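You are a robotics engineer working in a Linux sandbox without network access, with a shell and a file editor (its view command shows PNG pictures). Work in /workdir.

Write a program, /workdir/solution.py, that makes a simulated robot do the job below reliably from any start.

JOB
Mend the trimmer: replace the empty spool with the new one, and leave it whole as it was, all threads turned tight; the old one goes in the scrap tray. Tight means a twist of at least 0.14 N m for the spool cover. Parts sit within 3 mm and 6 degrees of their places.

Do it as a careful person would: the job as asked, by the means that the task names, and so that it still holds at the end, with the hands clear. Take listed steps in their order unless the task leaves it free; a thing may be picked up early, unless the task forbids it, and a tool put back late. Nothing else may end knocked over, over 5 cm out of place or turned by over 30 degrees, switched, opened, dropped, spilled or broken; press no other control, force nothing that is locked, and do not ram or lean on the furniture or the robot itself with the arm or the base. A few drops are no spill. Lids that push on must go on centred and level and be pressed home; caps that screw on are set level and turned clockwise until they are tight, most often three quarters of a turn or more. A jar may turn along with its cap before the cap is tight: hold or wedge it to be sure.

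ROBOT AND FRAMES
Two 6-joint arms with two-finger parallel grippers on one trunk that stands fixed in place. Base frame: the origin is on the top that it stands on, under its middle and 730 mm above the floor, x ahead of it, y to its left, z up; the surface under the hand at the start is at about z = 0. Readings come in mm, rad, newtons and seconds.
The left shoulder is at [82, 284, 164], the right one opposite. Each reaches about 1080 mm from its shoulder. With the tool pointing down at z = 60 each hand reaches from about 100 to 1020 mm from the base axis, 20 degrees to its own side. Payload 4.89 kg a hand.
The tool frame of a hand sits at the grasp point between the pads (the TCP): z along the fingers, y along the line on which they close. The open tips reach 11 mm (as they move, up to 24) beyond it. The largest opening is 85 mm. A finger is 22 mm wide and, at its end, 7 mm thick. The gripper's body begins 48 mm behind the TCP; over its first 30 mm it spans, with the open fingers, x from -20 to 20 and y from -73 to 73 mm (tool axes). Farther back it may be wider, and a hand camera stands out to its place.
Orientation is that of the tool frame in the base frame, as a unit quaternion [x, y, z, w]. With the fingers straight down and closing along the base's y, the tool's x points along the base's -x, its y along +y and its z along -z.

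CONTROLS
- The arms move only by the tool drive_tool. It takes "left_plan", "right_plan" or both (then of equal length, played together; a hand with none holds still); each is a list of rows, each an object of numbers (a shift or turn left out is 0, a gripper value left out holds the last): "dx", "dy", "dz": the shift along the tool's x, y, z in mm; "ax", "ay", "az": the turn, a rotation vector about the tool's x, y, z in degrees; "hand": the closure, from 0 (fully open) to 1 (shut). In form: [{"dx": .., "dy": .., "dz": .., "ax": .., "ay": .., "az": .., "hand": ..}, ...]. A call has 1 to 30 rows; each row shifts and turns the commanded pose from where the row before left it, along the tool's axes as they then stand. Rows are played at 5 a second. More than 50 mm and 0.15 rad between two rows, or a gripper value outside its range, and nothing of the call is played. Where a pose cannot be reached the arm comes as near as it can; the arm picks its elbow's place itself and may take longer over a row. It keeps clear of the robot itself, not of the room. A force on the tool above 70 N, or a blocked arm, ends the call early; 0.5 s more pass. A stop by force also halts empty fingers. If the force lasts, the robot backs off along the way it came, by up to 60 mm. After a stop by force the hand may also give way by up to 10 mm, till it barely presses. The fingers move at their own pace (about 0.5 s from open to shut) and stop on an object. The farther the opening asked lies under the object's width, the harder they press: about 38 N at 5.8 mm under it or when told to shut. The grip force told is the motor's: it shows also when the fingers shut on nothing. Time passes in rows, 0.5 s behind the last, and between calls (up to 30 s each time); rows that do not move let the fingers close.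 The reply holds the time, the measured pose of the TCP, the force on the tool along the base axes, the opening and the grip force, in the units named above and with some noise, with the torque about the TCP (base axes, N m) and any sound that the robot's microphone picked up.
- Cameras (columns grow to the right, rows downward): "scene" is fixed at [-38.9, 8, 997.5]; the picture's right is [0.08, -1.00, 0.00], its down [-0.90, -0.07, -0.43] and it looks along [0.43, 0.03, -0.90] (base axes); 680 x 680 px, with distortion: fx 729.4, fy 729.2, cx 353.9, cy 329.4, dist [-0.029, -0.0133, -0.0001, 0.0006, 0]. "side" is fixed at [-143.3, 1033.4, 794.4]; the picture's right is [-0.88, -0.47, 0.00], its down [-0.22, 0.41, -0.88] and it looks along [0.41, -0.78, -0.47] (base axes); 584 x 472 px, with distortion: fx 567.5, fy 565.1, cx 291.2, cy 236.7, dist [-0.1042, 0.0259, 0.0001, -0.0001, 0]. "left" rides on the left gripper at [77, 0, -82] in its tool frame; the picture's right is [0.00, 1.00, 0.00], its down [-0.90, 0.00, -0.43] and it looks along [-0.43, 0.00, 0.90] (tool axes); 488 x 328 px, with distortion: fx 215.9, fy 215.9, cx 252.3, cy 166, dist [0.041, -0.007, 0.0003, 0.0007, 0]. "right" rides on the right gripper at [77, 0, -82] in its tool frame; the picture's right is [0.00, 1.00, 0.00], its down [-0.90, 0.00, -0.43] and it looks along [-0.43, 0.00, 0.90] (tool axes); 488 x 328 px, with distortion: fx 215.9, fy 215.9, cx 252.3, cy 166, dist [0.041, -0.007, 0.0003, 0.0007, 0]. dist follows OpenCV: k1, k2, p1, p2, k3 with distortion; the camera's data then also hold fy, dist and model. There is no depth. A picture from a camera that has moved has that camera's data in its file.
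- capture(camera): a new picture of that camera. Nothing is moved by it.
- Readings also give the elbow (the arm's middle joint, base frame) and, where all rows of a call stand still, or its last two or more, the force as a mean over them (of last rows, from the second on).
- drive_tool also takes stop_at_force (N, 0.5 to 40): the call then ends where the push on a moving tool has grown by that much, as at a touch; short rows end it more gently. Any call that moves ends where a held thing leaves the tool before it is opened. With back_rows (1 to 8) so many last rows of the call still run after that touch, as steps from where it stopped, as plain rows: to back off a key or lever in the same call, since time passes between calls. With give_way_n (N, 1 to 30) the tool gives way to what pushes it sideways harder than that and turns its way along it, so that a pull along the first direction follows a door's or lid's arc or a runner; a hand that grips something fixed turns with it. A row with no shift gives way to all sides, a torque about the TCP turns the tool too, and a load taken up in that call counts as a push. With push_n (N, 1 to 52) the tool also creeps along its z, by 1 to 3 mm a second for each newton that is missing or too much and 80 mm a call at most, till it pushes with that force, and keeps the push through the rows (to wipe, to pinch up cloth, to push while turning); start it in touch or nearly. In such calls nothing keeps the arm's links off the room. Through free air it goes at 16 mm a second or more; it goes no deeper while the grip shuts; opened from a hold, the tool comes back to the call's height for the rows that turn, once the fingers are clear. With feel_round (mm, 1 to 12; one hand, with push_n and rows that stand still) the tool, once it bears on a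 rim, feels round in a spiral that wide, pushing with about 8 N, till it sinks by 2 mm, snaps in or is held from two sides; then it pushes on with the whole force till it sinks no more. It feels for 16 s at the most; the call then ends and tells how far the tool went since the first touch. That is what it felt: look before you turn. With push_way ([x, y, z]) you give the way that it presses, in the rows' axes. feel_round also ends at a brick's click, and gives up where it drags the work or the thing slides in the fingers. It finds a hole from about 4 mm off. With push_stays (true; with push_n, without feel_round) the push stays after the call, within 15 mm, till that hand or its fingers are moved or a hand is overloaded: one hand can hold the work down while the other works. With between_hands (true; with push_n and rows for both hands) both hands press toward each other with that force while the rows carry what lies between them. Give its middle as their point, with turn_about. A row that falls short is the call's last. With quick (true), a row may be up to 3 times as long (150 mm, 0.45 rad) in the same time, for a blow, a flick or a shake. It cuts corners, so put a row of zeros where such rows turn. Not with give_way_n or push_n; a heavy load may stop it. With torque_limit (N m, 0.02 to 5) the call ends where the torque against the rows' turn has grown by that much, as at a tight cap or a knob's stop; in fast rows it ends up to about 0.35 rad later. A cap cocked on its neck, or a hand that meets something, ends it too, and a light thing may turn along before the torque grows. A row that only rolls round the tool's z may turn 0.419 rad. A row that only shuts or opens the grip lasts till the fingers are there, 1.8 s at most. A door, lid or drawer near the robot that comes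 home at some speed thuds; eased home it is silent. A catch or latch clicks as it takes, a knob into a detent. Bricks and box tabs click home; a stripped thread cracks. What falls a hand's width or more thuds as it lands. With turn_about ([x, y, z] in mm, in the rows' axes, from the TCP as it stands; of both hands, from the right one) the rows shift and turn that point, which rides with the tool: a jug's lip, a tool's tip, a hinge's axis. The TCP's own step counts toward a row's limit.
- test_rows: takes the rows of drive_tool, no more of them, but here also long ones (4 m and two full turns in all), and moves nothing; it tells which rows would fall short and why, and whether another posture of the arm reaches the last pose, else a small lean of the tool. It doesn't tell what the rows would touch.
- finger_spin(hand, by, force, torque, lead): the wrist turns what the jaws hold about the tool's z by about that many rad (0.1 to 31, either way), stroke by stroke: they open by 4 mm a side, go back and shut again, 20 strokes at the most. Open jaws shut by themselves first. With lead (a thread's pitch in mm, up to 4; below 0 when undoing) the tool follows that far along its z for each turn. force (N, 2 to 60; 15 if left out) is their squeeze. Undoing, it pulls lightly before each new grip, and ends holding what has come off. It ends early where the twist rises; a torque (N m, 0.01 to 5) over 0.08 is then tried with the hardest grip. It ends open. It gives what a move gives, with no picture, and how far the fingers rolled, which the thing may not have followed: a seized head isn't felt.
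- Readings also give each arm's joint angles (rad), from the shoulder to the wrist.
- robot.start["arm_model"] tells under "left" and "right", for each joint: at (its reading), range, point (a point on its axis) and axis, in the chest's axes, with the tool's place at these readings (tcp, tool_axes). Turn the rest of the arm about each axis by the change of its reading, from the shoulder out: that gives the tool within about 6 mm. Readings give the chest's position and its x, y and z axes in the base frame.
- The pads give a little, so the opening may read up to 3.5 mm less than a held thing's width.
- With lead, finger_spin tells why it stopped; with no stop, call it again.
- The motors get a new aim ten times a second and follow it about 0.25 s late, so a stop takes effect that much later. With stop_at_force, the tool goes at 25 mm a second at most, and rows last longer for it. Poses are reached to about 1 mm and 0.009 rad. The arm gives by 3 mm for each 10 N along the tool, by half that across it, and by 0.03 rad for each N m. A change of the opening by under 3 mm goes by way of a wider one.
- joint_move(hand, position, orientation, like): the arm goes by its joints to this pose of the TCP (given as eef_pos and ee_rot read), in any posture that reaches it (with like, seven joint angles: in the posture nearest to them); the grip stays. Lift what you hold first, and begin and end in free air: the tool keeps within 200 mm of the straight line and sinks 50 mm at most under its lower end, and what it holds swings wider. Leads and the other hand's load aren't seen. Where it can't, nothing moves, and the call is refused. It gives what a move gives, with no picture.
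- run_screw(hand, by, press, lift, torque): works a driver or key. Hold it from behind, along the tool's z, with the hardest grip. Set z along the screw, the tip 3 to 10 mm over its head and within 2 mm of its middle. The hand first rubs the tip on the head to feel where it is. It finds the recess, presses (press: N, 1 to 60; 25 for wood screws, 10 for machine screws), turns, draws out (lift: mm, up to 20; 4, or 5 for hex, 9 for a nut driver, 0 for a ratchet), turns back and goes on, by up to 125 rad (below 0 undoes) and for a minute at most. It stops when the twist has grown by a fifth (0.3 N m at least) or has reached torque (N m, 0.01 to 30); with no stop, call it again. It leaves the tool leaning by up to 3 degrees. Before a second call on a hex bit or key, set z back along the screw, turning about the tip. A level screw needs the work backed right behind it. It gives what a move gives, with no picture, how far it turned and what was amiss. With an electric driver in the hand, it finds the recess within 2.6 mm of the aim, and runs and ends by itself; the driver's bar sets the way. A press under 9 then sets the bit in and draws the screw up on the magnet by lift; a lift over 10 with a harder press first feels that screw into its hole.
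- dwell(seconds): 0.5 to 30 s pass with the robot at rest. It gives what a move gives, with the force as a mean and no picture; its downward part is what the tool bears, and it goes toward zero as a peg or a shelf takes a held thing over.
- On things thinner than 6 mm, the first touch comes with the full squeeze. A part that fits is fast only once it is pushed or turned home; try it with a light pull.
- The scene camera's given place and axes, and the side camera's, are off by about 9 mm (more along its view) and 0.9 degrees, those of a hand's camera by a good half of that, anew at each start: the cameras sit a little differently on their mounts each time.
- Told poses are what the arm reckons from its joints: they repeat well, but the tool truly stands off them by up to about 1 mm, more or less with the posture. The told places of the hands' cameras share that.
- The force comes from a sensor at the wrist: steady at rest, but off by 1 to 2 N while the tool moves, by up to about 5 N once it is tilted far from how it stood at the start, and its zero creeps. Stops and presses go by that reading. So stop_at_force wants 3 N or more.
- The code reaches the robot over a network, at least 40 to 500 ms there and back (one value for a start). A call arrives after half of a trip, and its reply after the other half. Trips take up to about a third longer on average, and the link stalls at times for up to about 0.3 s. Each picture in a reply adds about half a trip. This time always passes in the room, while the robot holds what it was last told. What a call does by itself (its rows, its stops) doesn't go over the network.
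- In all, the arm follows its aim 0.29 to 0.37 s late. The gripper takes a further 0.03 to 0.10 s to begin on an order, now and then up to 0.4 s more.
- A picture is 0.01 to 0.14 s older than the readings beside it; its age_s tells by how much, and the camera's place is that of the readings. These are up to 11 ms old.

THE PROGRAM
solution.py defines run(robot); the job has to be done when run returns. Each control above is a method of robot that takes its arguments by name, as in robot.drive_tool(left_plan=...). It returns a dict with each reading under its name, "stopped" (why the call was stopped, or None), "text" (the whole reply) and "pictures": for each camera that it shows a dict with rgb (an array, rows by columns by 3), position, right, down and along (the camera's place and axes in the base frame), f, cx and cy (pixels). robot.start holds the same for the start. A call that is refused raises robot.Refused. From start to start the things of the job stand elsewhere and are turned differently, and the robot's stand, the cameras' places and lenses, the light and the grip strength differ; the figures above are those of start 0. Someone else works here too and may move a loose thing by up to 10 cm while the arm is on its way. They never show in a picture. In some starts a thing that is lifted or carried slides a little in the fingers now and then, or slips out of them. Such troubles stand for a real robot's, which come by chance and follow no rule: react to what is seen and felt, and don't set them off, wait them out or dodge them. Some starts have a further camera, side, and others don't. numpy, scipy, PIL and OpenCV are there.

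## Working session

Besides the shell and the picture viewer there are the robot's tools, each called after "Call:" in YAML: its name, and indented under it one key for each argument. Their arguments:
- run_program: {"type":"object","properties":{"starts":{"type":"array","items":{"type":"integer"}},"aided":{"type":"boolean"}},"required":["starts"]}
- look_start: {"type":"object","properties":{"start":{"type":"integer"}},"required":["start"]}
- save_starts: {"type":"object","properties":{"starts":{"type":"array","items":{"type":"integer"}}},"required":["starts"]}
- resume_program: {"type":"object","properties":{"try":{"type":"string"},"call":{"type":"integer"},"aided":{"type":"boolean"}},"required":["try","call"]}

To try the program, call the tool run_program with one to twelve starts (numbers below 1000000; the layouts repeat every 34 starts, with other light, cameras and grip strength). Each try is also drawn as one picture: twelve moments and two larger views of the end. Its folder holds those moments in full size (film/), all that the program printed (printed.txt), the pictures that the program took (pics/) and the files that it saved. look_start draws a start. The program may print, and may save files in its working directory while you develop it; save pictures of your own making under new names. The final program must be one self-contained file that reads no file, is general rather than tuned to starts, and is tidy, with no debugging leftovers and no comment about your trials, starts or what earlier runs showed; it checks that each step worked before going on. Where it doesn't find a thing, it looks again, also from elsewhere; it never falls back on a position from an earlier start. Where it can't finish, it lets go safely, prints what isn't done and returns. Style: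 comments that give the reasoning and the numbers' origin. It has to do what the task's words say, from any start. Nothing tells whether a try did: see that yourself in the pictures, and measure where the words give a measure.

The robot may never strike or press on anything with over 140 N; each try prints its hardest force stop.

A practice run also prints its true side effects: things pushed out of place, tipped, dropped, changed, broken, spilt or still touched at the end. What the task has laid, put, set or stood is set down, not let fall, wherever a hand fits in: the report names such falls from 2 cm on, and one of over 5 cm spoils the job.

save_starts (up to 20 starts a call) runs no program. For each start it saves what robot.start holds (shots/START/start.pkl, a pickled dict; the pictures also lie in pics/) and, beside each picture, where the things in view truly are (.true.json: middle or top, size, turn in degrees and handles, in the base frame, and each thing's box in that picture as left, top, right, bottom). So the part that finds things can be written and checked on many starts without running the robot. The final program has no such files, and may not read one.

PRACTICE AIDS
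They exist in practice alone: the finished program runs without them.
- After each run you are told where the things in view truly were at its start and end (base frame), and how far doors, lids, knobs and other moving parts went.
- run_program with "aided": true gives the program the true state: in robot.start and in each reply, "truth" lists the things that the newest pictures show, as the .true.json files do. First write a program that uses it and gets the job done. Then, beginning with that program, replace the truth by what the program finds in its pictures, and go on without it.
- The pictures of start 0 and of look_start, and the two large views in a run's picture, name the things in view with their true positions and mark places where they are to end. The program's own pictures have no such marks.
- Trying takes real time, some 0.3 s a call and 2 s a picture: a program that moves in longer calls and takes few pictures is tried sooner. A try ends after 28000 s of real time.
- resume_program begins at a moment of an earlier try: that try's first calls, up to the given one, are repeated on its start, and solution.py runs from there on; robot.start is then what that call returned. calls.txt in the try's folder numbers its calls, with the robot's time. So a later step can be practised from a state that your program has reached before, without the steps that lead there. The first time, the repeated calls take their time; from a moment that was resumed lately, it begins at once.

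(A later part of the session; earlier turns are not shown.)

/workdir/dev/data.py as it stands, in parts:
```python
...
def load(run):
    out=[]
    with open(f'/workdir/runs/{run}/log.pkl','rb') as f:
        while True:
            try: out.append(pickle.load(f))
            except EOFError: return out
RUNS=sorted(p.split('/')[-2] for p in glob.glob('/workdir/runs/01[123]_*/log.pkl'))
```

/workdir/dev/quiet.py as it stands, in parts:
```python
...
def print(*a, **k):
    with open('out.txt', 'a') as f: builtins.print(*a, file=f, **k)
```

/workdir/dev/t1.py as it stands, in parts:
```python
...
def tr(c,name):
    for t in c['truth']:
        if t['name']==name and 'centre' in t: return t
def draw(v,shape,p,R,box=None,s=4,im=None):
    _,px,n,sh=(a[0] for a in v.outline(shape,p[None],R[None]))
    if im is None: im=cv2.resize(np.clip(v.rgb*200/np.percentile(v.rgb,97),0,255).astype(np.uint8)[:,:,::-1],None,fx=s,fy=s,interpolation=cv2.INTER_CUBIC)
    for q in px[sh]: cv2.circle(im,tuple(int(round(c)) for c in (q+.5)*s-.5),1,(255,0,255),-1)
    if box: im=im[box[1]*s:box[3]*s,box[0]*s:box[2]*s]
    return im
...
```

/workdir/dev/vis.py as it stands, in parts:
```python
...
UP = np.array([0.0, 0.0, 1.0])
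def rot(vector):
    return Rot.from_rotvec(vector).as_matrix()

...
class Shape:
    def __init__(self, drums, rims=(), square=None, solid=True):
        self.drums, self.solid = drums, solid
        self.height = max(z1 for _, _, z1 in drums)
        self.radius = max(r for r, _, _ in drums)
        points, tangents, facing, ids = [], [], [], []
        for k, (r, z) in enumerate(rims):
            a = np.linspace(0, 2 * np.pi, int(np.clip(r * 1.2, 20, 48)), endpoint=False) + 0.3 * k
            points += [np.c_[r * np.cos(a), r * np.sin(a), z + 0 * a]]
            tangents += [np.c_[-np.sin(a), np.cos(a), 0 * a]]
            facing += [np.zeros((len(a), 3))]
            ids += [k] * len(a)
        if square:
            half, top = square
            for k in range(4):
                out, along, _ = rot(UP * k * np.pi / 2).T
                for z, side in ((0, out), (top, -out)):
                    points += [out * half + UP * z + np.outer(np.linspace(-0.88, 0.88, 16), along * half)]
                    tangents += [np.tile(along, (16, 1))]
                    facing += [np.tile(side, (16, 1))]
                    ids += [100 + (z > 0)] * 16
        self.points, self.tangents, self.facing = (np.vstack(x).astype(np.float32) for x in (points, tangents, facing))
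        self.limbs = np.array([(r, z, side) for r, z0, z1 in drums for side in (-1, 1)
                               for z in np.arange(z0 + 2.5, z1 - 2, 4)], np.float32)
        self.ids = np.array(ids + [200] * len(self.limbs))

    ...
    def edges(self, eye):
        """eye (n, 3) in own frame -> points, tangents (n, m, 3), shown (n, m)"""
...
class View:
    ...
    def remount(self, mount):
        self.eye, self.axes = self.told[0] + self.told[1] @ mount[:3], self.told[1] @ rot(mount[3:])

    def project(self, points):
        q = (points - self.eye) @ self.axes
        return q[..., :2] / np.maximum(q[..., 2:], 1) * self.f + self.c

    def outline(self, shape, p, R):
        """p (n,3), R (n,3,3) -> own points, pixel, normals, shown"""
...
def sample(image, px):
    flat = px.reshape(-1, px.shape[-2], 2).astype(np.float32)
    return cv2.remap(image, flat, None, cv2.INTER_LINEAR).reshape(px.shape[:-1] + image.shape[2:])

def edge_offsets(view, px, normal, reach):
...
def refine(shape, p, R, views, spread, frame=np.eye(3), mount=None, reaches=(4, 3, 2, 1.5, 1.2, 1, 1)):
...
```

```bash
cd /workdir; cat dev/base.py dev/e4.py dev/data.py dev/t1.py dev/sheet.py
```

```text
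import numpy as np, cv2, pickle
from scipy.spatial.transform import Rotation as Rot
np.set_printoptions(precision=2, suppress=True, linewidth=200)
DOWN = np.diag([-1.0, 1.0, -1.0])
def down(yaw):
    return Rot.from_euler('z', yaw, degrees=True).as_matrix() @ DOWN
def tip(w): return 11 + np.sqrt(57.5**2 - (37 - (85 - w) / 2)**2) - 44
class Arm:
    def __init__(s, robot, side):
        s.robot, s.side, s.r = robot, side, robot.start
        s.log = []; s.sync()
    def sync(s): s.cp, s.cR = s.p, s.R
    def get(s, k): return np.array(s.r[f'{s.side}_{k}'], float)
    @property
    def p(s): return s.get('eef_pos')
    @property
    def R(s): return Rot.from_quat(s.get('ee_rot')).as_matrix()
    def show(s, tag=''):
        e = (Rot.from_matrix(s.R @ DOWN)).as_euler('zyx', degrees=True)
        extra = {k: v for k, v in s.r.items() if not k.startswith(('left', 'right', 'chest', 'stopped')) and k not in ('text', 'time', 'truth', 'pictures', 'stopped', 'arm_model')}
        print(tag, 't', s.r['time'], 'p', s.p, 'err', s.p - s.cp, 'ypr', e, 'F', s.get('ft_force'), 'T', s.r[s.side+'_torque'], 'w', s.get('gripper_width'), s.get('grasp_force'), (s.r['stopped'] or '')[:90].replace('the force on the tool changed by as much as was asked', 'F'), extra or '')
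    def drive(s, rows, **k):
        s.r = s.robot.drive_tool(**{s.side + '_plan': rows}, **k)
        for r in rows:
            s.cp = s.cp + s.cR @ [r.get(k, 0) for k in ('dx', 'dy', 'dz')]
            s.cR = s.cR @ Rot.from_rotvec([r.get(k, 0) for k in ('ax', 'ay', 'az')], degrees=True).as_matrix()
        if s.r['stopped'] or 'push_n' in k or 'give_way_n' in k: s.sync()
        return s.r
    def rows(s, p, R=None, step=30, turn=0.13, hand=None):
        p0, R0 = s.cp, s.cR
        if R is None: R = R0
        w = Rot.from_matrix(R0.T @ R).as_rotvec()
        n = max(1, int(np.ceil(max(np.linalg.norm(p - p0) / step, np.linalg.norm(w) / turn))))
        out = []
        for i in range(n):
            Ri = R0 @ Rot.from_rotvec(w * i / n).as_matrix()
            d = Ri.T @ (p - p0) / n
            a = np.degrees(w / n)
            row = dict(dx=d[0], dy=d[1], dz=d[2], ax=a[0], ay=a[1], az=a[2])
            if hand is not None: row['hand'] = hand
            out.append({k: float(v) for k, v in row.items()})
        return out
    def go(s, p, R=None, step=30, turn=0.13, hand=None, **k):
        rows = s.rows(np.array(p, float), R, step, turn, hand)
        while rows:
            s.drive(rows[:30], **k); rows = rows[30:]
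            if s.r['stopped']: break
        return s.r
    def grip(s, w):
        return s.drive([{'hand': float(np.clip(1 - w / 85, 0, 1))}, {}, {}])
    def still(s, n=3): return s.drive([{}] * n)
    def snap(s, tag='', cam=None):
        r = s.robot.capture(camera=cam or s.side)
        s.log.append((tag, r, s.r))
        pickle.dump((tag, r, {k: v for k, v in s.r.items() if k not in ('pictures', 'text')}), open('log.pkl', 'ab'))
        return r
def truth(r, name):
    for t in r.get('truth', []):
        if t['name'] == name: return t
def tell(r, *names):
    for t in r.get('truth', []):
        if 'centre' in t and any(k in t['name'] for k in names or ('spool', 'spring', 'button')): print('   ', {k: v for k, v in t.items() if k != 'box'})
def exact(a, p, R=None):
    p = np.array(p, float)
    a.go(p, R)
    for i in range(3):
        e = a.p - p
        if np.abs(e[:2]).max() < 0.45: break
        a.go(a.cp - e * 0.8)
class Lost(Exception): pass
def run(robot):
    a = Arm(robot, 'left'); b = Arm(robot, 'right')
    try: job(robot, a, b)
    except Lost as e:
        print('LOST', e)
        a.grip(85); a.go([a.cp[0], a.cp[1], 260]); a.go(a.cp, down(0)); tell(a.snap('lost')); tell(a.snap('lost', 'scene'))
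def job(robot, a, b):
    b.go([420, -380, 420]); b.show('right')
    last = {}
    def see(name, tag):
        r = a.snap(tag)
        for t in r['truth']:
            if 'centre' in t:
                c = np.array(t['centre'])
                if t['name'] in last and np.linalg.norm(last[t['name']] - c) > 3 and t['name'] != held[0]: print('  moved', t['name'], last[t['name']], c, t['yaw'] if 'yaw' in t else '', t.get('tilt'), 'at', tag, r.get('time', a.r['time']))
                last[t['name']] = c
        t = [t for t in r['truth'] if t['name'] == name and 'centre' in t]
        if not t:
            t = [t for t in a.snap(tag + ' scene', 'scene')['truth'] if t['name'] == name and 'centre' in t]
            print('  not in view', name, tag)
            if not t: raise Lost('unseen ' + name)
        return t[0]
    held = [None]
    for t in robot.start['truth']:
        if 'centre' in t: last[t['name']] = np.array(t['centre'])
    def mv(p, R=None, **k):
        a.go(p, R, **k)
        if a.r['stopped'] and 'stop_at_force' not in k:
            a.show('STOPPED')
            if held[0]:
                a.still(); a.show()
                if a.get('gripper_width') < 10: raise Lost(held[0])
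    def up(z): mv([a.cp[0], a.cp[1], z])
    def inhand(name, tag):
        t = see(name, 'hand ' + name + ' ' + tag)
        off = a.R.T @ (np.array(t['centre']) - a.p)
        print('  in hand', name, tag, off, t['tilt'], t['foot_top_z'], a.get('gripper_width'), a.get('grasp_force'))
        if a.get('gripper_width') < 10: raise Lost(name)
        return np.array(t['centre']) - a.p
    GR = {'spool cover': (18, 72), 'bump button': (21, 60), 'coil spring': (16, 45), 'empty spool': (31, 55), 'new spool': (31, 55)}
    def pick(name, z):
        h, w = GR[name]
        c = last.get(name, last['bump button'])
        a.grip(w); mv([c[0], c[1], z], down(0)); t = see(name, 'far ' + name)
        for i in range(3):
            c = np.array(t['centre'])
            mv([c[0], c[1], z]); mv([c[0], c[1], c[2] + h + 45]); t = see(name, 'near ' + name)
            if np.linalg.norm(np.array(t['centre']) - c) < 3: break
            up(z)
        c = np.array(t['centre']); ax = np.array([0, 0, 1.])
        R = down(0)
        if t['tilt'] > 3:
            print('  tilted', t)
            R = Rot.from_euler('y', -t['tilt'], degrees=True).as_matrix() @ R; ax = -R[:, 2]
            mv(c + ax * (h + 45), R); see(name, 'tilt ' + name)
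        exact(a, c + ax * h); a.grip(0); a.show('grip ' + name); held[0] = name
        if a.get('gripper_width') < 10: raise Lost('missed ' + name)
        inhand(name, 'gripped')
        mv([a.cp[0], a.cp[1], z], step=15); inhand(name, 'lifted'); mv(a.cp, down(0))
    def put(name, xy, zfree, zseat, z):
        mv([xy[0], xy[1], z]); off = inhand(name, 'over')
        exact(a, np.r_[xy, zfree] - off); off = inhand(name, 'near')
        a.go(np.r_[xy, zseat - 6] - off, step=4, stop_at_force=5); a.show('put ' + name)
    def release(name, z):
        a.grip(GR[name][1]); held[0] = None; last.pop(name); up(a.cp[2] + 45); t = see(name, 'put ' + name); print('  put', t['centre'], t['tilt']); up(z)
    def retry(name, z, then):
        for i in range(3):
            try:
                pick(name, z); then(); return
            except Lost as e:
                print('LOST', e); held[0] = None; a.grip(70); up(230); mv(a.cp, down(0)); t = see(name, 'lost ' + name); print('  LOST lies', t)
                if t['tilt'] > 20: raise
    c = last['bump button']; x, y = c[:2]
    mv([x - 40, y, 330], down(0)); see('bump button', 'survey')
    for yaw, z in ((0, 200), (-110, 200), (0, 260), (110, 200)):
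        mv([x, y, z], down(yaw)); t = see('bump button', 'calib')
    x, y = t['centre'][:2]
    mv([x, y, 200], down(0)); a.grip(70); exact(a, [x, y, 124.5]); a.grip(0); held[0] = 'spool cover'
    a.r = robot.finger_spin(hand='left', by=-20, force=30, lead=-3); a.sync(); a.show('spin')
    inhand('spool cover', 'off'); mv([a.cp[0], a.cp[1], 200], step=15); inhand('spool cover', 'lifted'); mv(a.cp, down(0))
    P = {'spool cover': [410, y + 260], 'bump button': [410, y + 140], 'coil spring': [300, y + 170]}
    put('spool cover', P['spool cover'], 40, 28, 200); release('spool cover', 200)
    retry('bump button', 200, lambda: put('bump button', P['bump button'], 50, 31, 200)); release('bump button', 200)
    last['coil spring'] = np.array([x, y, 127.]); last['empty spool'] = np.array([x, y, 93.])
    retry('coil spring', 200, lambda: put('coil spring', P['coil spring'], 42, 23, 200)); release('coil spring', 200)
    for p in ([x - 20, y + 220, 300], [x - 20, y, 300], [x - 20, y - 200, 300]):
        mv(p); see('trimmer head', 'wide')
    t = last['scrap tray'] if 'scrap tray' in last else np.array([425, y - 275, 0])
    mv([t[0], t[1], 200]); t = see('scrap tray', 'tray')['centre']
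    pick('empty spool', 210); mv([t[0], t[1], 210]); t = see('scrap tray', 'tray')['centre']
    put('empty spool', t[:2], 80, 39, 210); release('empty spool', 200)
    mv([x, y, 200]); t = see('trimmer head', 'bare'); mv([x, y, 170]); t = see('trimmer head', 'bare'); up(200)
    x, y = t['centre'][0] - 35, t['centre'][1]
    for name, zf, zs in (('new spool', 165, 93), ('coil spring', 152, 127), ('bump button', 167, 129), ('spool cover', 174, 112)):
        retry(name, 215, lambda: put(name, [x, y], zf, zs, 215))
        if name != 'spool cover': release(name, 215)
    for k in range(4):
        a.grip(66); a.go(a.cp, down(0)); a.go(a.cp, down(100)); a.grip(0)
        a.drive([{'az': 8.0, 'dz': 3 / 45}] * 30, torque_limit=0.1); a.show('turn')
        if a.r['stopped']: break
    for i in range(16):
        a.drive([{'az': 2.0}] + [{}] * 3); print(a.r['left_torque'][2], end=' ')
        if a.r['left_torque'][2] > 0.38: break
    a.show('tight'); a.grip(75); held[0] = None; up(200); mv(a.cp, down(0)); tell(a.snap('end'), 'spool', 'button', 'head')
import pickle,glob
def load(run):
    out=[]
    with open(f'/workdir/runs/{run}/log.pkl','rb') as f:
        while True:
            try: out.append(pickle.load(f))
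            except EOFError: return out
RUNS=sorted(p.split('/')[-2] for p in glob.glob('/workdir/runs/01[123]_*/log.pkl'))
from vis import *
from data import *
np.set_printoptions(precision=2,suppress=True,linewidth=200)
def tr(c,name):
    for t in c['truth']:
        if t['name']==name and 'centre' in t: return t
def draw(v,shape,p,R,box=None,s=4,im=None):
    _,px,n,sh=(a[0] for a in v.outline(shape,p[None],R[None]))
    if im is None: im=cv2.resize(np.clip(v.rgb*200/np.percentile(v.rgb,97),0,255).astype(np.uint8)[:,:,::-1],None,fx=s,fy=s,interpolation=cv2.INTER_CUBIC)
    for q in px[sh]: cv2.circle(im,tuple(int(round(c)) for c in (q+.5)*s-.5),1,(255,0,255),-1)
    if box: im=im[box[1]*s:box[3]*s,box[0]*s:box[2]*s]
    return im
WHOLE=Shape([(48,54,88),(51.5,79,91),(28,91,111),(20,111,136)],[(51.5,79),(51.5,91),(28,111),(20,136)],square=(60,16))
if __name__=='__main__':
  ims=[]
  for r in RUNS:
    L=load(r); cs=[c for t,c,_ in L if t in('calib',)]
    vs=[View(c['pictures']['left']) for c in cs]
    p0=np.r_[tr(cs[0],'bump button')['centre'][:2],12.]
    p,R,m,f=refine(WHOLE,p0,np.eye(3),vs,[5,5,0,0,0,.05],mount=np.zeros(6),reaches=(8,8,6,5,4,3,2,1.5,1.2,1,1))
    res=np.concatenate([x[4] for x in f]);w=np.concatenate([x[5] for x in f]);ids=np.concatenate([x[6] for x in f])
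    print(r,p-p0,m[:3],np.degrees(m[3:]),'grain %.3f'%vs[0].grain,np.array([np.median(res[(ids==k)&(w>.3)]) for k in (0,1,2,3,100,101)]),'%.2f'%np.median(abs(res)))
    if r in('012_start5','012_start3'): ims+=[draw(vs[k],WHOLE,p,R,(180,60,330,220)) for k in (0,1,2)]
  cv2.imwrite('../view/a.png',np.vstack([np.hstack(ims[:3]),np.hstack(ims[3:])]))
import sys,cv2,glob,numpy as np
def sheet(files,out,cols=3,scale=1.3,gain=1.3,crop=None):
    ims=[]
    for f in files:
        im=cv2.imread(f)
        if crop: im=im[crop[1]:crop[3],crop[0]:crop[2]]
        im=cv2.convertScaleAbs(cv2.resize(im,None,fx=scale,fy=scale,interpolation=cv2.INTER_CUBIC),alpha=gain)
        cv2.putText(im,f.split('/')[-1][:-4],(5,18),0,0.6,(0,255,255),1); ims.append(im)
    H=max(i.shape[0] for i in ims);W=max(i.shape[1] for i in ims)
    ims=[cv2.copyMakeBorder(i,0,H-i.shape[0],0,W-i.shape[1],0) for i in ims]
    while len(ims)%cols: ims.append(ims[0]*0)
    cv2.imwrite(out,np.vstack([np.hstack(ims[i:i+cols]) for i in range(0,len(ims),cols)]))
if __name__=='__main__':
    import argparse
    p=argparse.ArgumentParser();p.add_argument('f',nargs='+');p.add_argument('-c',type=int,default=3);p.add_argument('-s',type=float,default=1.0);p.add_argument('-g',type=float,default=1.3);p.add_argument('--crop',type=int,nargs=4)
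    a=p.parse_args();sheet(a.f,'view/a.png',a.c,a.s,a.g,a.crop)
```

```bash
cd /workdir/dev; cat > s1.py <<'E'
from t1 import *
import sys
L=load(sys.argv[1])
ims=[]
for t,c,_ in L:
    if 'left' not in c['pictures']: continue
    im=c['pictures']['left']['rgb'].astype(np.float32)
    im=np.clip(im*220/np.percentile(im,97),0,255).astype(np.uint8)[:,:,::-1].copy()
    cv2.putText(im,t,(5,18),0,0.6,(0,255,255),1); ims.append(im)
sel=[int(x) for x in sys.argv[2:]]
print([(i,t) for i,(t,c,_) in enumerate([l for l in L if 'left' in l[1]['pictures']])])
ims=[ims[i] for i in sel]
while len(ims)%3: ims.append(ims[0]*0)
cv2.imwrite('../view/a.png',np.vstack([np.hstack(ims[i:i+3]) for i in range(0,len(ims),3)]))
E
python s1.py 013_start12 0 1 2 3 4 5 7 8 9 10 11 12; python -c "
from data import *
L=load('013_start12')
for t in L[1][1]['truth']: print(t)
print({k:v for k,v in L[1][1]['pictures']['left'].items() if k!='rgb'})
"
```

```text
[(0, 'survey'), (1, 'calib'), (2, 'calib'), (3, 'calib'), (4, 'calib'), (5, 'hand spool cover off'), (6, 'hand spool cover lifted'), (7, 'hand spool cover over'), (8, 'hand spool cover near'), (9, 'put spool cover'), (10, 'far bump button'), (11, 'near bump button'), (12, 'hand bump button gripped'), (13, 'hand bump button lifted'), (14, 'hand bump button over'), (15, 'hand bump button near'), (16, 'put bump button'), (17, 'far coil spring'), (18, 'near coil spring'), (19, 'hand coil spring gripped'), (20, 'hand coil spring lifted'), (21, 'hand coil spring over'), (22, 'hand coil spring near'), (23, 'put coil spring'), (24, 'wide'), (25, 'wide'), (26, 'wide'), (27, 'tray'), (28, 'far empty spool'), (29, 'near empty spool'), (30, 'hand empty spool gripped'), (31, 'hand empty spool lifted'), (32, 'tray'), (33, 'hand empty spool over'), (34, 'hand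 empty spool near'), (35, 'put empty spool'), (36, 'bare'), (37, 'bare'), (38, 'far new spool'), (39, 'near new spool'), (40, 'hand new spool gripped'), (41, 'hand new spool lifted'), (42, 'hand new spool over'), (43, 'hand new spool near'), (44, 'put new spool'), (45, 'far coil spring'), (46, 'near coil spring'), (47, 'hand coil spring gripped'), (48, 'hand coil spring lifted'), (49, 'hand coil spring over'), (50, 'hand coil spring near'), (51, 'put coil spring'), (52, 'far bump button'), (53, 'near bump button'), (54, 'hand bump button gripped'), (55, 'hand bump button lifted'), (56, 'hand bump button over'), (57, 'hand bump button near'), (58, 'put bump button'), (59, 'far spool cover'), (60, 'near spool cover'), (61, 'hand spool cover gripped'), (62, 'hand spool cover lifted'), (63, 'hand spool cover over'), (64, 'hand spool cover near'), (65, 'end')]
{'name': 'new spool', 'centre': [407.0, 55.0, 35.0], 'size': [85.0, 85.0, 46.0], 'yaw': 177.0, 'tilt': 0, 'foot_top_z': [12.0, 58.0]}
{'name': 'bump button', 'centre': [360.0, 180.0, 129.0], 'size': [48.0, 48.0, 38.0], 'yaw': -90.0, 'tilt': 0, 'foot_top_z': [110.0, 148.0]}
{'name': 'spool cover', 'centre': [360.0, 180.0, 107.0], 'size': [103.0, 103.0, 32.0], 'yaw': -90.0, 'tilt': 0, 'foot_top_z': [91.0, 123.0]}
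{'name': 'scrap tray', 'top': [425.0, -95.0, 16.0], 'size': [112.0, 112.0], 'yaw': 90.0}
{'name': 'trimmer head', 'centre': [395.0, 180.0, 72.0], 'size': [120.0, 180.0, 120.0], 'yaw': -90.0, 'tilt': 0, 'foot_top_z': [12.0, 132.0]}
{'name': 'cream work board', 'centre': [365.0, 180.0, 6.0], 'size': [700.0, 280.0, 12.0], 'yaw': -90.0, 'tilt': 0, 'foot_top_z': [0.0, 12.0]}
{'name': 'leaflet', 'centre': [624.0, 135.0, 133.0], 'size': [420.0, 193.0, 265.0], 'yaw': -88.0, 'tilt': 0, 'foot_top_z': [0.0, 265.0]}
{'name': 'scrap tray', 'centre': [425.0, -95.0, 27.0], 'size': [125.0, 125.0, 30.0], 'yaw': -90.0, 'tilt': 0, 'foot_top_z': [12.0, 42.0]}
{'name': 'blue t-shirt', 'centre': [333.0, -402.0, 48.0], 'corners': [[249.0, -302.0, 6.0], [270.0, -478.0, 65.0], [424.0, -473.0, 7.0], [398.0, -255.0, 11.0]], 'top_z': 148.0, 'own_corners': [[427.0, -394.0, 8.0], [323.0, -421.0, 6.0], [414.0, -273.0, 16.0], [402.0, -462.0, 5.0]], 'lies_open': 0.12, 'neck': [223.0, -370.0, 9.0]}
{'name': 'washing basket', 'centre': [325.0, -380.0, 43.0], 'size': [300.0, 230.0, 85.0], 'yaw': -90.0, 'tilt': 0, 'foot_top_z': [0.0, 85.0]}
{'name': 'hand cleaner tin', 'centre': [660.0, -360.0, 50.0], 'size': [100.0, 100.0, 100.0], 'yaw': -90.0, 'tilt': 0, 'foot_top_z': [0.0, 100.0]}
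{'position': array([283.9, 179.6, 281. ]), 'right': array([-0.0019,  1.    ,  0.0015]), 'down': array([0.9036, 0.0011, 0.4282]), 'along': array([ 0.4282,  0.0022, -0.9036]), 'f': 215.9, 'cx': 252.3, 'cy': 166.0, 'fy': 215.9, 'dist': array([ 0.041 , -0.007 ,  0.0003,  0.0007,  0.    ]), 'model': 'radial', 'age_s': 0.046}
```

View /workdir/view/a.png

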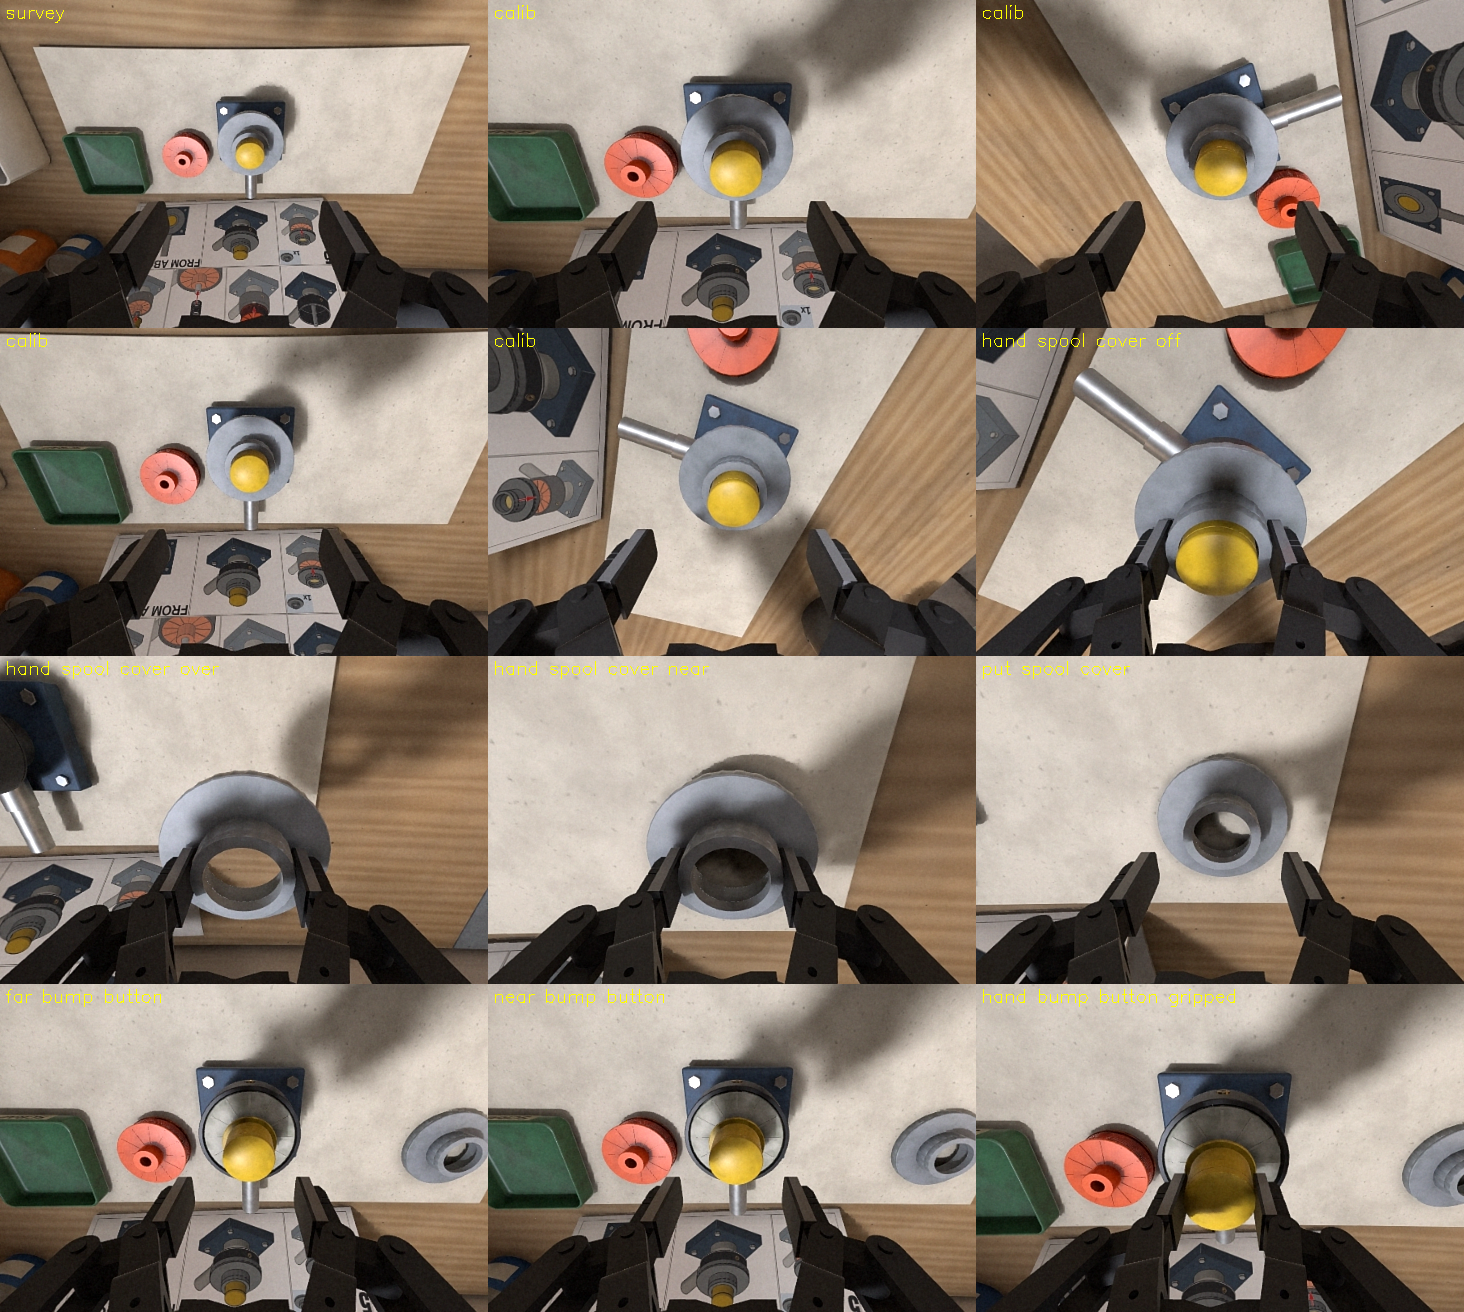

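```bash
cd /workdir/dev; cat > s2.py <<'E'
from t1 import *
import sys
L=[l for l in load(sys.argv[1]) if 'left' in l[1]['pictures']]
ims=[]
box=[int(x) for x in sys.argv[2].split(',')]
s=float(sys.argv[3])
for i in sys.argv[4:]:
    t,c,_=L[int(i)]
    im=c['pictures']['left']['rgb'].astype(np.float32)
    im=(np.clip(im/np.percentile(im,99),0,1)**0.75*255).astype(np.uint8)[box[1]:box[3],box[0]:box[2],::-1]
    im=cv2.resize(im,None,fx=s,fy=s,interpolation=cv2.INTER_CUBIC)
    cv2.putText(im,t,(5,18),0,0.6,(0,255,255),1); ims.append(im)
n=max(1,1500//ims[0].shape[1])
while len(ims)%n: ims.append(ims[0]*0)
cv2.imwrite('../view/a.png',np.vstack([np.hstack(ims[i:i+n]) for i in range(0,len(ims),n)]))
E
python s2.py 013_start12 170,65,335,235 3 1 9 11 16 18 23 29 37 39
```

```text
(no output)
```

View /workdir/view/a.png

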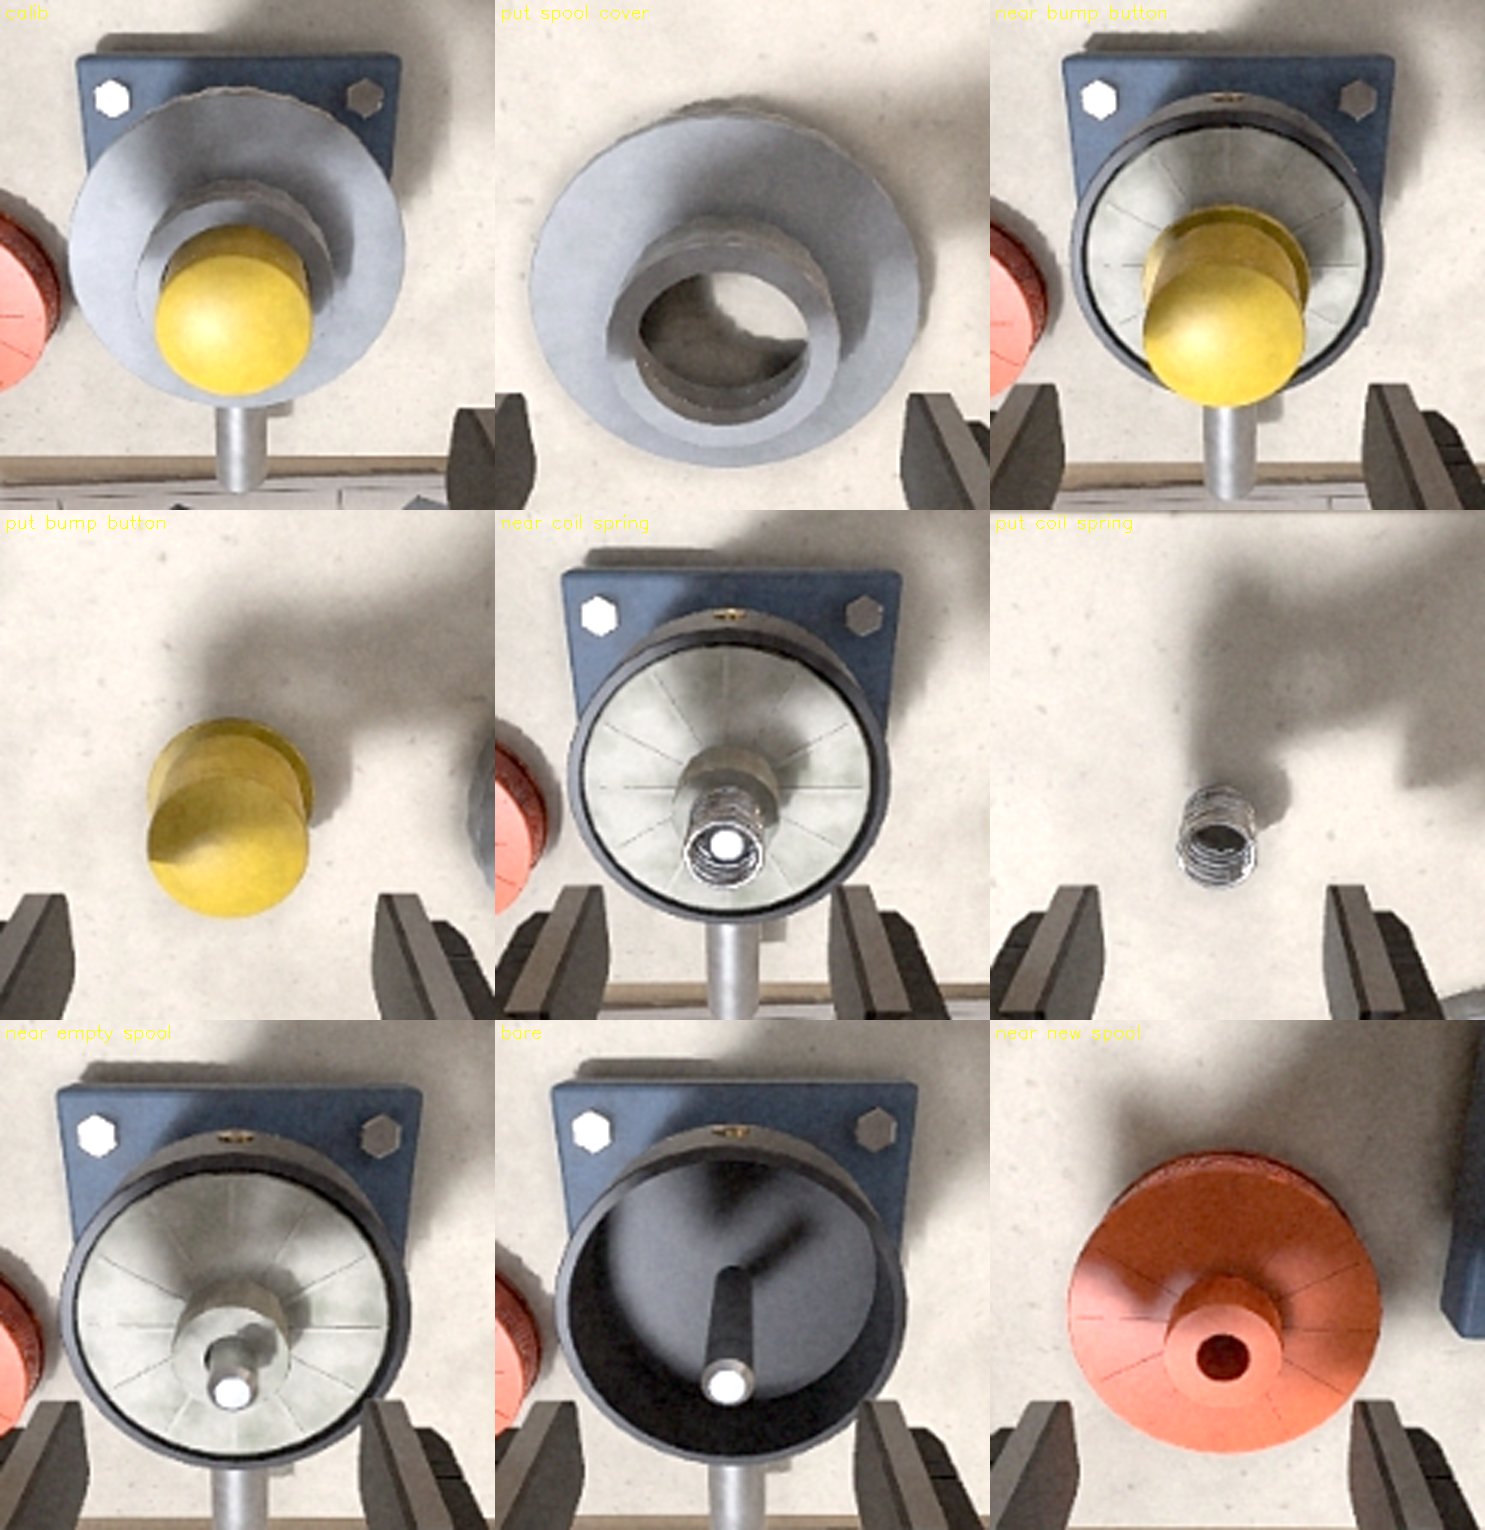

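```bash
cd /workdir/dev; python - <<'E'
import re
s=open('vis.py').read()
s=s.replace("""            half, top = square
            for k in range(4):
                out, along, _ = rot(UP * k * np.pi / 2).T
                for z, side in ((0, out), (top, -out)):
                    points += [out * half + UP * z + np.outer(np.linspace(-0.88, 0.88, 16), along * half)]""","""            half, bottom, top = square
            for k in range(4):
                out, along, _ = rot(UP * k * np.pi / 2).T
                for z, side in ((bottom, out), (top, -out)):
                    points += [out * half[k % 2] + UP * z + np.outer(np.linspace(-0.85, 0.85, 16), along * half[1 - k % 2])]""")
s=s.replace("ids += [100 + (z > 0)] * 16","ids += [100 + (z > bottom)] * 16")
s=s.replace("int(np.clip(r * 1.2, 20, 48))","int(np.clip(r // 7 * 8, 20, 48))")
open('vis.py','w').write(s)
E
cat > ba.py <<'E'
from vis import *
from data import *
from t1 import tr, draw
import pickle,sys
D=dict(px=55,py=60,pt=26,ho=47.5,hi=44,ht=100,hb=66,sr=4.5,
 cr=51.3,cf=12.2,cb=51.4,cn=28.1,ci=21.5,ch=32,cbz=0.,
 br=20,bz=32,bf=24,bfz=3,
 pr=42.5,pf=26.2,ph=15,pb=6.8,phz=46,pbr=42.5,pbz=0.,
 gr=10,gz=22,gb=0.)
PRI=dict(px=5,py=.5,pt=5,ho=2,hi=2,ht=3,hb=5,sr=2,cr=1,cf=2,cb=1,cn=1,ci=1,ch=.3,cbz=.5,br=.5,bz=4,bf=.5,bfz=2,pr=.3,pf=1,ph=.5,pb=1,phz=.3,pbr=1,pbz=1,gr=1,gz=1,gb=1)
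def parts(d):
    g=type('G',(),d)
    return dict(
     housing=([(g.ho,66,94.2)],[(g.ho,g.ht)]),
     inner=([],[(g.hi,g.ht)]),
     spindle=([],[(g.sr,132)]),
     cover=([(g.cr,0,g.cf),(g.cn,g.cf,g.ch)],[(g.cr,g.cf),(g.cn,g.ch),(g.ci,g.ch),(g.cb,g.cbz)]),
     button=([(g.bf,0,g.bfz),(g.br,3,g.bz)],[(g.br,g.bz),(g.bf,g.bfz)]),
     spool=([(g.pr,0,g.pf),(g.ph,g.pf,g.phz)],[(g.pr,g.pf),(g.ph,g.phz),(g.pb,g.phz),(g.pbr,g.pbz)]),
     spring=([(g.gr,0,22)],[(g.gr,g.gz),(g.gr,g.gb)]))
def stack(d,*items,plate=False):
    P=parts(d); dr=[];ri=[]
    for n,z in items:
        dr+=[(r,a+z,b+z) for r,a,b in P[n][0]]; ri+=[(r,a+z) for r,a in P[n][1]]
    return Shape(dr,ri,((d['px'],d['py']),12,d['pt']) if plate else None)
def shapes(d):
    return dict(whole=stack(d,('cover',91),('button',110),('housing',-8),plate=True),
      hb=stack(d,('housing',0),('spool',70),('button',110),plate=True),
      hs=stack(d,('housing',0),('spool',70),('spindle',0),plate=True),
      bare=stack(d,('housing',0),('inner',0),('spindle',0),plate=True),
      **{k:stack(d,(k,0)) for k in('cover','button','spool','spring')})
def obs(run):
    out=[]; seen=set()
    for t,c,_ in load(run):
        if 'left' not in c['pictures']: continue
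        h=tr(c,'trimmer head'); hp=None if h is None else np.r_[h['centre'][0]-35,h['centre'][1],0]
        o=[]
        first=t not in seen; seen.add(t)
        if t in('calib','survey'): o.append(('whole',hp))
        if t=='near bump button' and first and abs(tr(c,'bump button')['centre'][2]-129)<1: o.append(('hb',hp))
        if t in('near empty spool',): o.append(('hs',hp))
        if t=='bare': o.append(('bare',hp))
        for n,k in(('spool cover','cover'),('bump button','button'),('coil spring','spring'),('new spool','spool')):
            q=tr(c,n)
            if q and q['tilt']==0 and q['foot_top_z'][0]<13 and (t in('put '+n,'far '+n,'near '+n) or (k=='spool' and t in('calib','bare'))): o.append((k,np.r_[q['centre'][:2],q['foot_top_z'][0]]))
        if o:
            v=View(c['pictures']['left']); v.open[195:]&=False if t in('calib','survey','bare') else True
            v.open[190:,:215]=False; v.open[190:,290:]=False
            out.append((v,o,t))
    return out
if __name__=='__main__':
    O=[obs(r) for r in RUNS]
    M=[]
    S=shapes(D)
    for o in O:
        vs=[v for v,_,t in o if t=='calib']; p0=o[1][1][0][1]
        M.append(refine(S['whole'],p0,np.eye(3),vs,[.5,.5,0,0,0,0],mount=np.zeros(6),reaches=(8,8,6,5,4,3,2,1.5))[2])
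    names=list(D); d=dict(D); nd=len(names); N=nd+6*len(O)
    ms=np.array([5,5,5,.015,.015,.015])
    for reach in (2,2,1.5,1.5,1.2,1,1,1):
        S=shapes(d); Sd=[shapes({**d,k:d[k]+.004}) for k in names]
        H=np.zeros((N,N));g=np.zeros(N); allm=[]
        for i,o in enumerate(O):
            for v,ob,t in o:
                v.remount(M[i])
                for k,p in ob:
                    own,px,n,sh=(a[0] for a in v.outline(S[k],p[None],np.eye(3)[None]))
                    sh&=sample(v.open.astype(np.float32),px[None])[0]>.99
                    if sh.sum()<5: continue
                    miss,w=edge_offsets(v,px[sh],n[sh],reach); w=w/(1+(miss/(.5*reach))**2)**2
                    J=np.zeros((sh.sum(),nd+6)); b=v.project(own[sh]+p)
                    for j in range(nd):
                        o2=Sd[j][k].edges((v.eye-p)[None])[0][0]
                        if len(o2)==len(own): J[:,j]=((v.project(o2[sh]+p)-b)*n[sh]).sum(1)/.004
                    for j in range(6):
                        v.remount(M[i]+ms*.01*(np.arange(6)==j)); J[:,nd+j]=((v.project(own[sh]+p)-b)*n[sh]).sum(1)/(.01*ms[j])
                    v.remount(M[i])
                    idx=np.r_[np.arange(nd),nd+6*i+np.arange(6)]
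                    H[np.ix_(idx,idx)]+=J.T*w@J*.3; g[idx]+=J.T*w@miss*.3; allm.append(miss)
        pri=np.r_[[PRI[k] for k in names],np.tile(ms,len(O))]; x=np.r_[[d[k]-D[k] for k in names],np.ravel(M)]
        st=np.linalg.solve(H+np.diag(pri**-2.),g-x/pri**2)*1.3
        for j,k in enumerate(names): d[k]+=st[j]
        M=np.array(M)+st[nd:].reshape(-1,6)
        print(reach,np.median(abs(np.concatenate(allm))))
    print({k:round(float(v),2) for k,v in d.items()})
    print(np.c_[M[:,:3],np.degrees(M[:,3:])]); print(M.mean(0),M.std(0))
    pickle.dump((d,dict(zip(RUNS,M))),open('ba.pkl','wb'))
E
sed -i 's/square=(60,16)/square=((55,60),0,16)/' t1.py; time python ba.py
```

```text
2 0.8282957531744065
2 0.5419747234451008
1.5 0.44849526686817165
1.5 0.4247364560870043
1.2 0.4148603148873591
1 0.4114594927621634
1 0.4113835477690209
1 0.4108555701692072
{'px': 52.98, 'py': 58.98, 'pt': 35.31, 'ho': 47.31, 'hi': 43.89, 'ht': 98.15, 'hb': 66.0, 'sr': 4.3, 'cr': 51.51, 'cf': 10.69, 'cb': 51.6, 'cn': 27.79, 'ci': 20.49, 'ch': 31.75, 'cbz': -0.07, 'br': 19.92, 'bz': 30.75, 'bf': 23.43, 'bfz': 2.88, 'pr': 42.47, 'pf': 26.93, 'ph': 14.68, 'pb': 5.9, 'phz': 45.68, 'pbr': 42.37, 'pbz': 2.43, 'gr': 9.89, 'gz': 20.71, 'gb': 0.29}
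[[  2.4    0.59  -0.16  -0.    -0.15   0.28]
 [  2.94  -2.01   2.15  -0.24   0.41  -0.15]
 [ -2.89  -0.33   1.44  -0.69   0.36  -0.03]
 [ -0.38  -2.02   7.92  -0.24  -0.35   0.24]
 [  1.72   1.21   8.3   -0.53   0.09  -0.04]
 [  1.15  -3.83   0.8   -0.06  -0.25   0.11]
 [  1.1   -5.75   1.02   0.24  -0.23  -0.3 ]
 [  1.84   2.53  -2.27   0.38   0.07  -0.39]
 [  3.57  -0.12   0.7   -0.24   0.2   -0.55]
 [ -3.06  -0.23  -9.53  -0.61  -0.31  -0.49]
 [  7.36  -1.16 -21.72  -0.43   0.19   0.09]
 [  4.59   2.05  -5.19  -0.33  -0.28   0.02]
 [  1.39  -0.39   6.04  -0.73  -0.39  -0.47]
 [  3.41   1.65  -4.21   0.2    0.16  -0.18]
 [ -4.16  -0.42   8.32   0.06   0.14   0.35]
 [ -5.2    3.25  -5.    -0.04  -0.01   0.32]
 [  0.27  -1.63  -9.3    0.    -0.05   0.25]
 [  1.62  -0.44   2.62   0.11   0.63   0.53]
 [  1.37   1.6    6.13   0.21  -0.09   0.24]
 [  0.97  -0.15   4.    -0.29   0.12  -0.34]
 [ -1.26  -5.25   3.4   -0.43   0.34   0.26]
 [  0.83   1.84  -4.86  -1.02  -0.22  -0.17]
 [ -4.69  -1.53 -11.27  -0.43   0.2    0.03]]
[ 0.65 -0.46 -0.9  -0.    0.   -0.  ] [3.   2.26 7.15 0.01 0.   0.01]
real	0m42.941s
user	0m36.759s
sys	0m3.899s
```

```bash
cd /workdir/dev; cat > t2.py <<'E'
from ba import *
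d,M=pickle.load(open('ba.pkl','rb')); S=shapes(d)
r=sys.argv[1]; ims=[]
o=obs(r)
seen=set()
for v,ob,t in o:
    v.remount(M[r])
    im=None
    for k,p in ob: im=draw(v,S[k],p,np.eye(3),s=3,im=im)
    if t in seen and t!='calib' or t.startswith(('far','survey')) : continue
    seen.add(t)
    im=im[65*3:225*3,170*3:335*3].copy(); cv2.putText(im,t,(5,18),0,0.6,(0,255,255),1); ims.append(im)
ims=ims[int(sys.argv[2]):][:9]
while len(ims)%3: ims.append(ims[0]*0)
cv2.imwrite('../view/a.png',np.vstack([np.hstack(ims[i:i+3]) for i in range(0,len(ims),3)]))
E
python t2.py 013_start12 2
```

```text
(no output)
```

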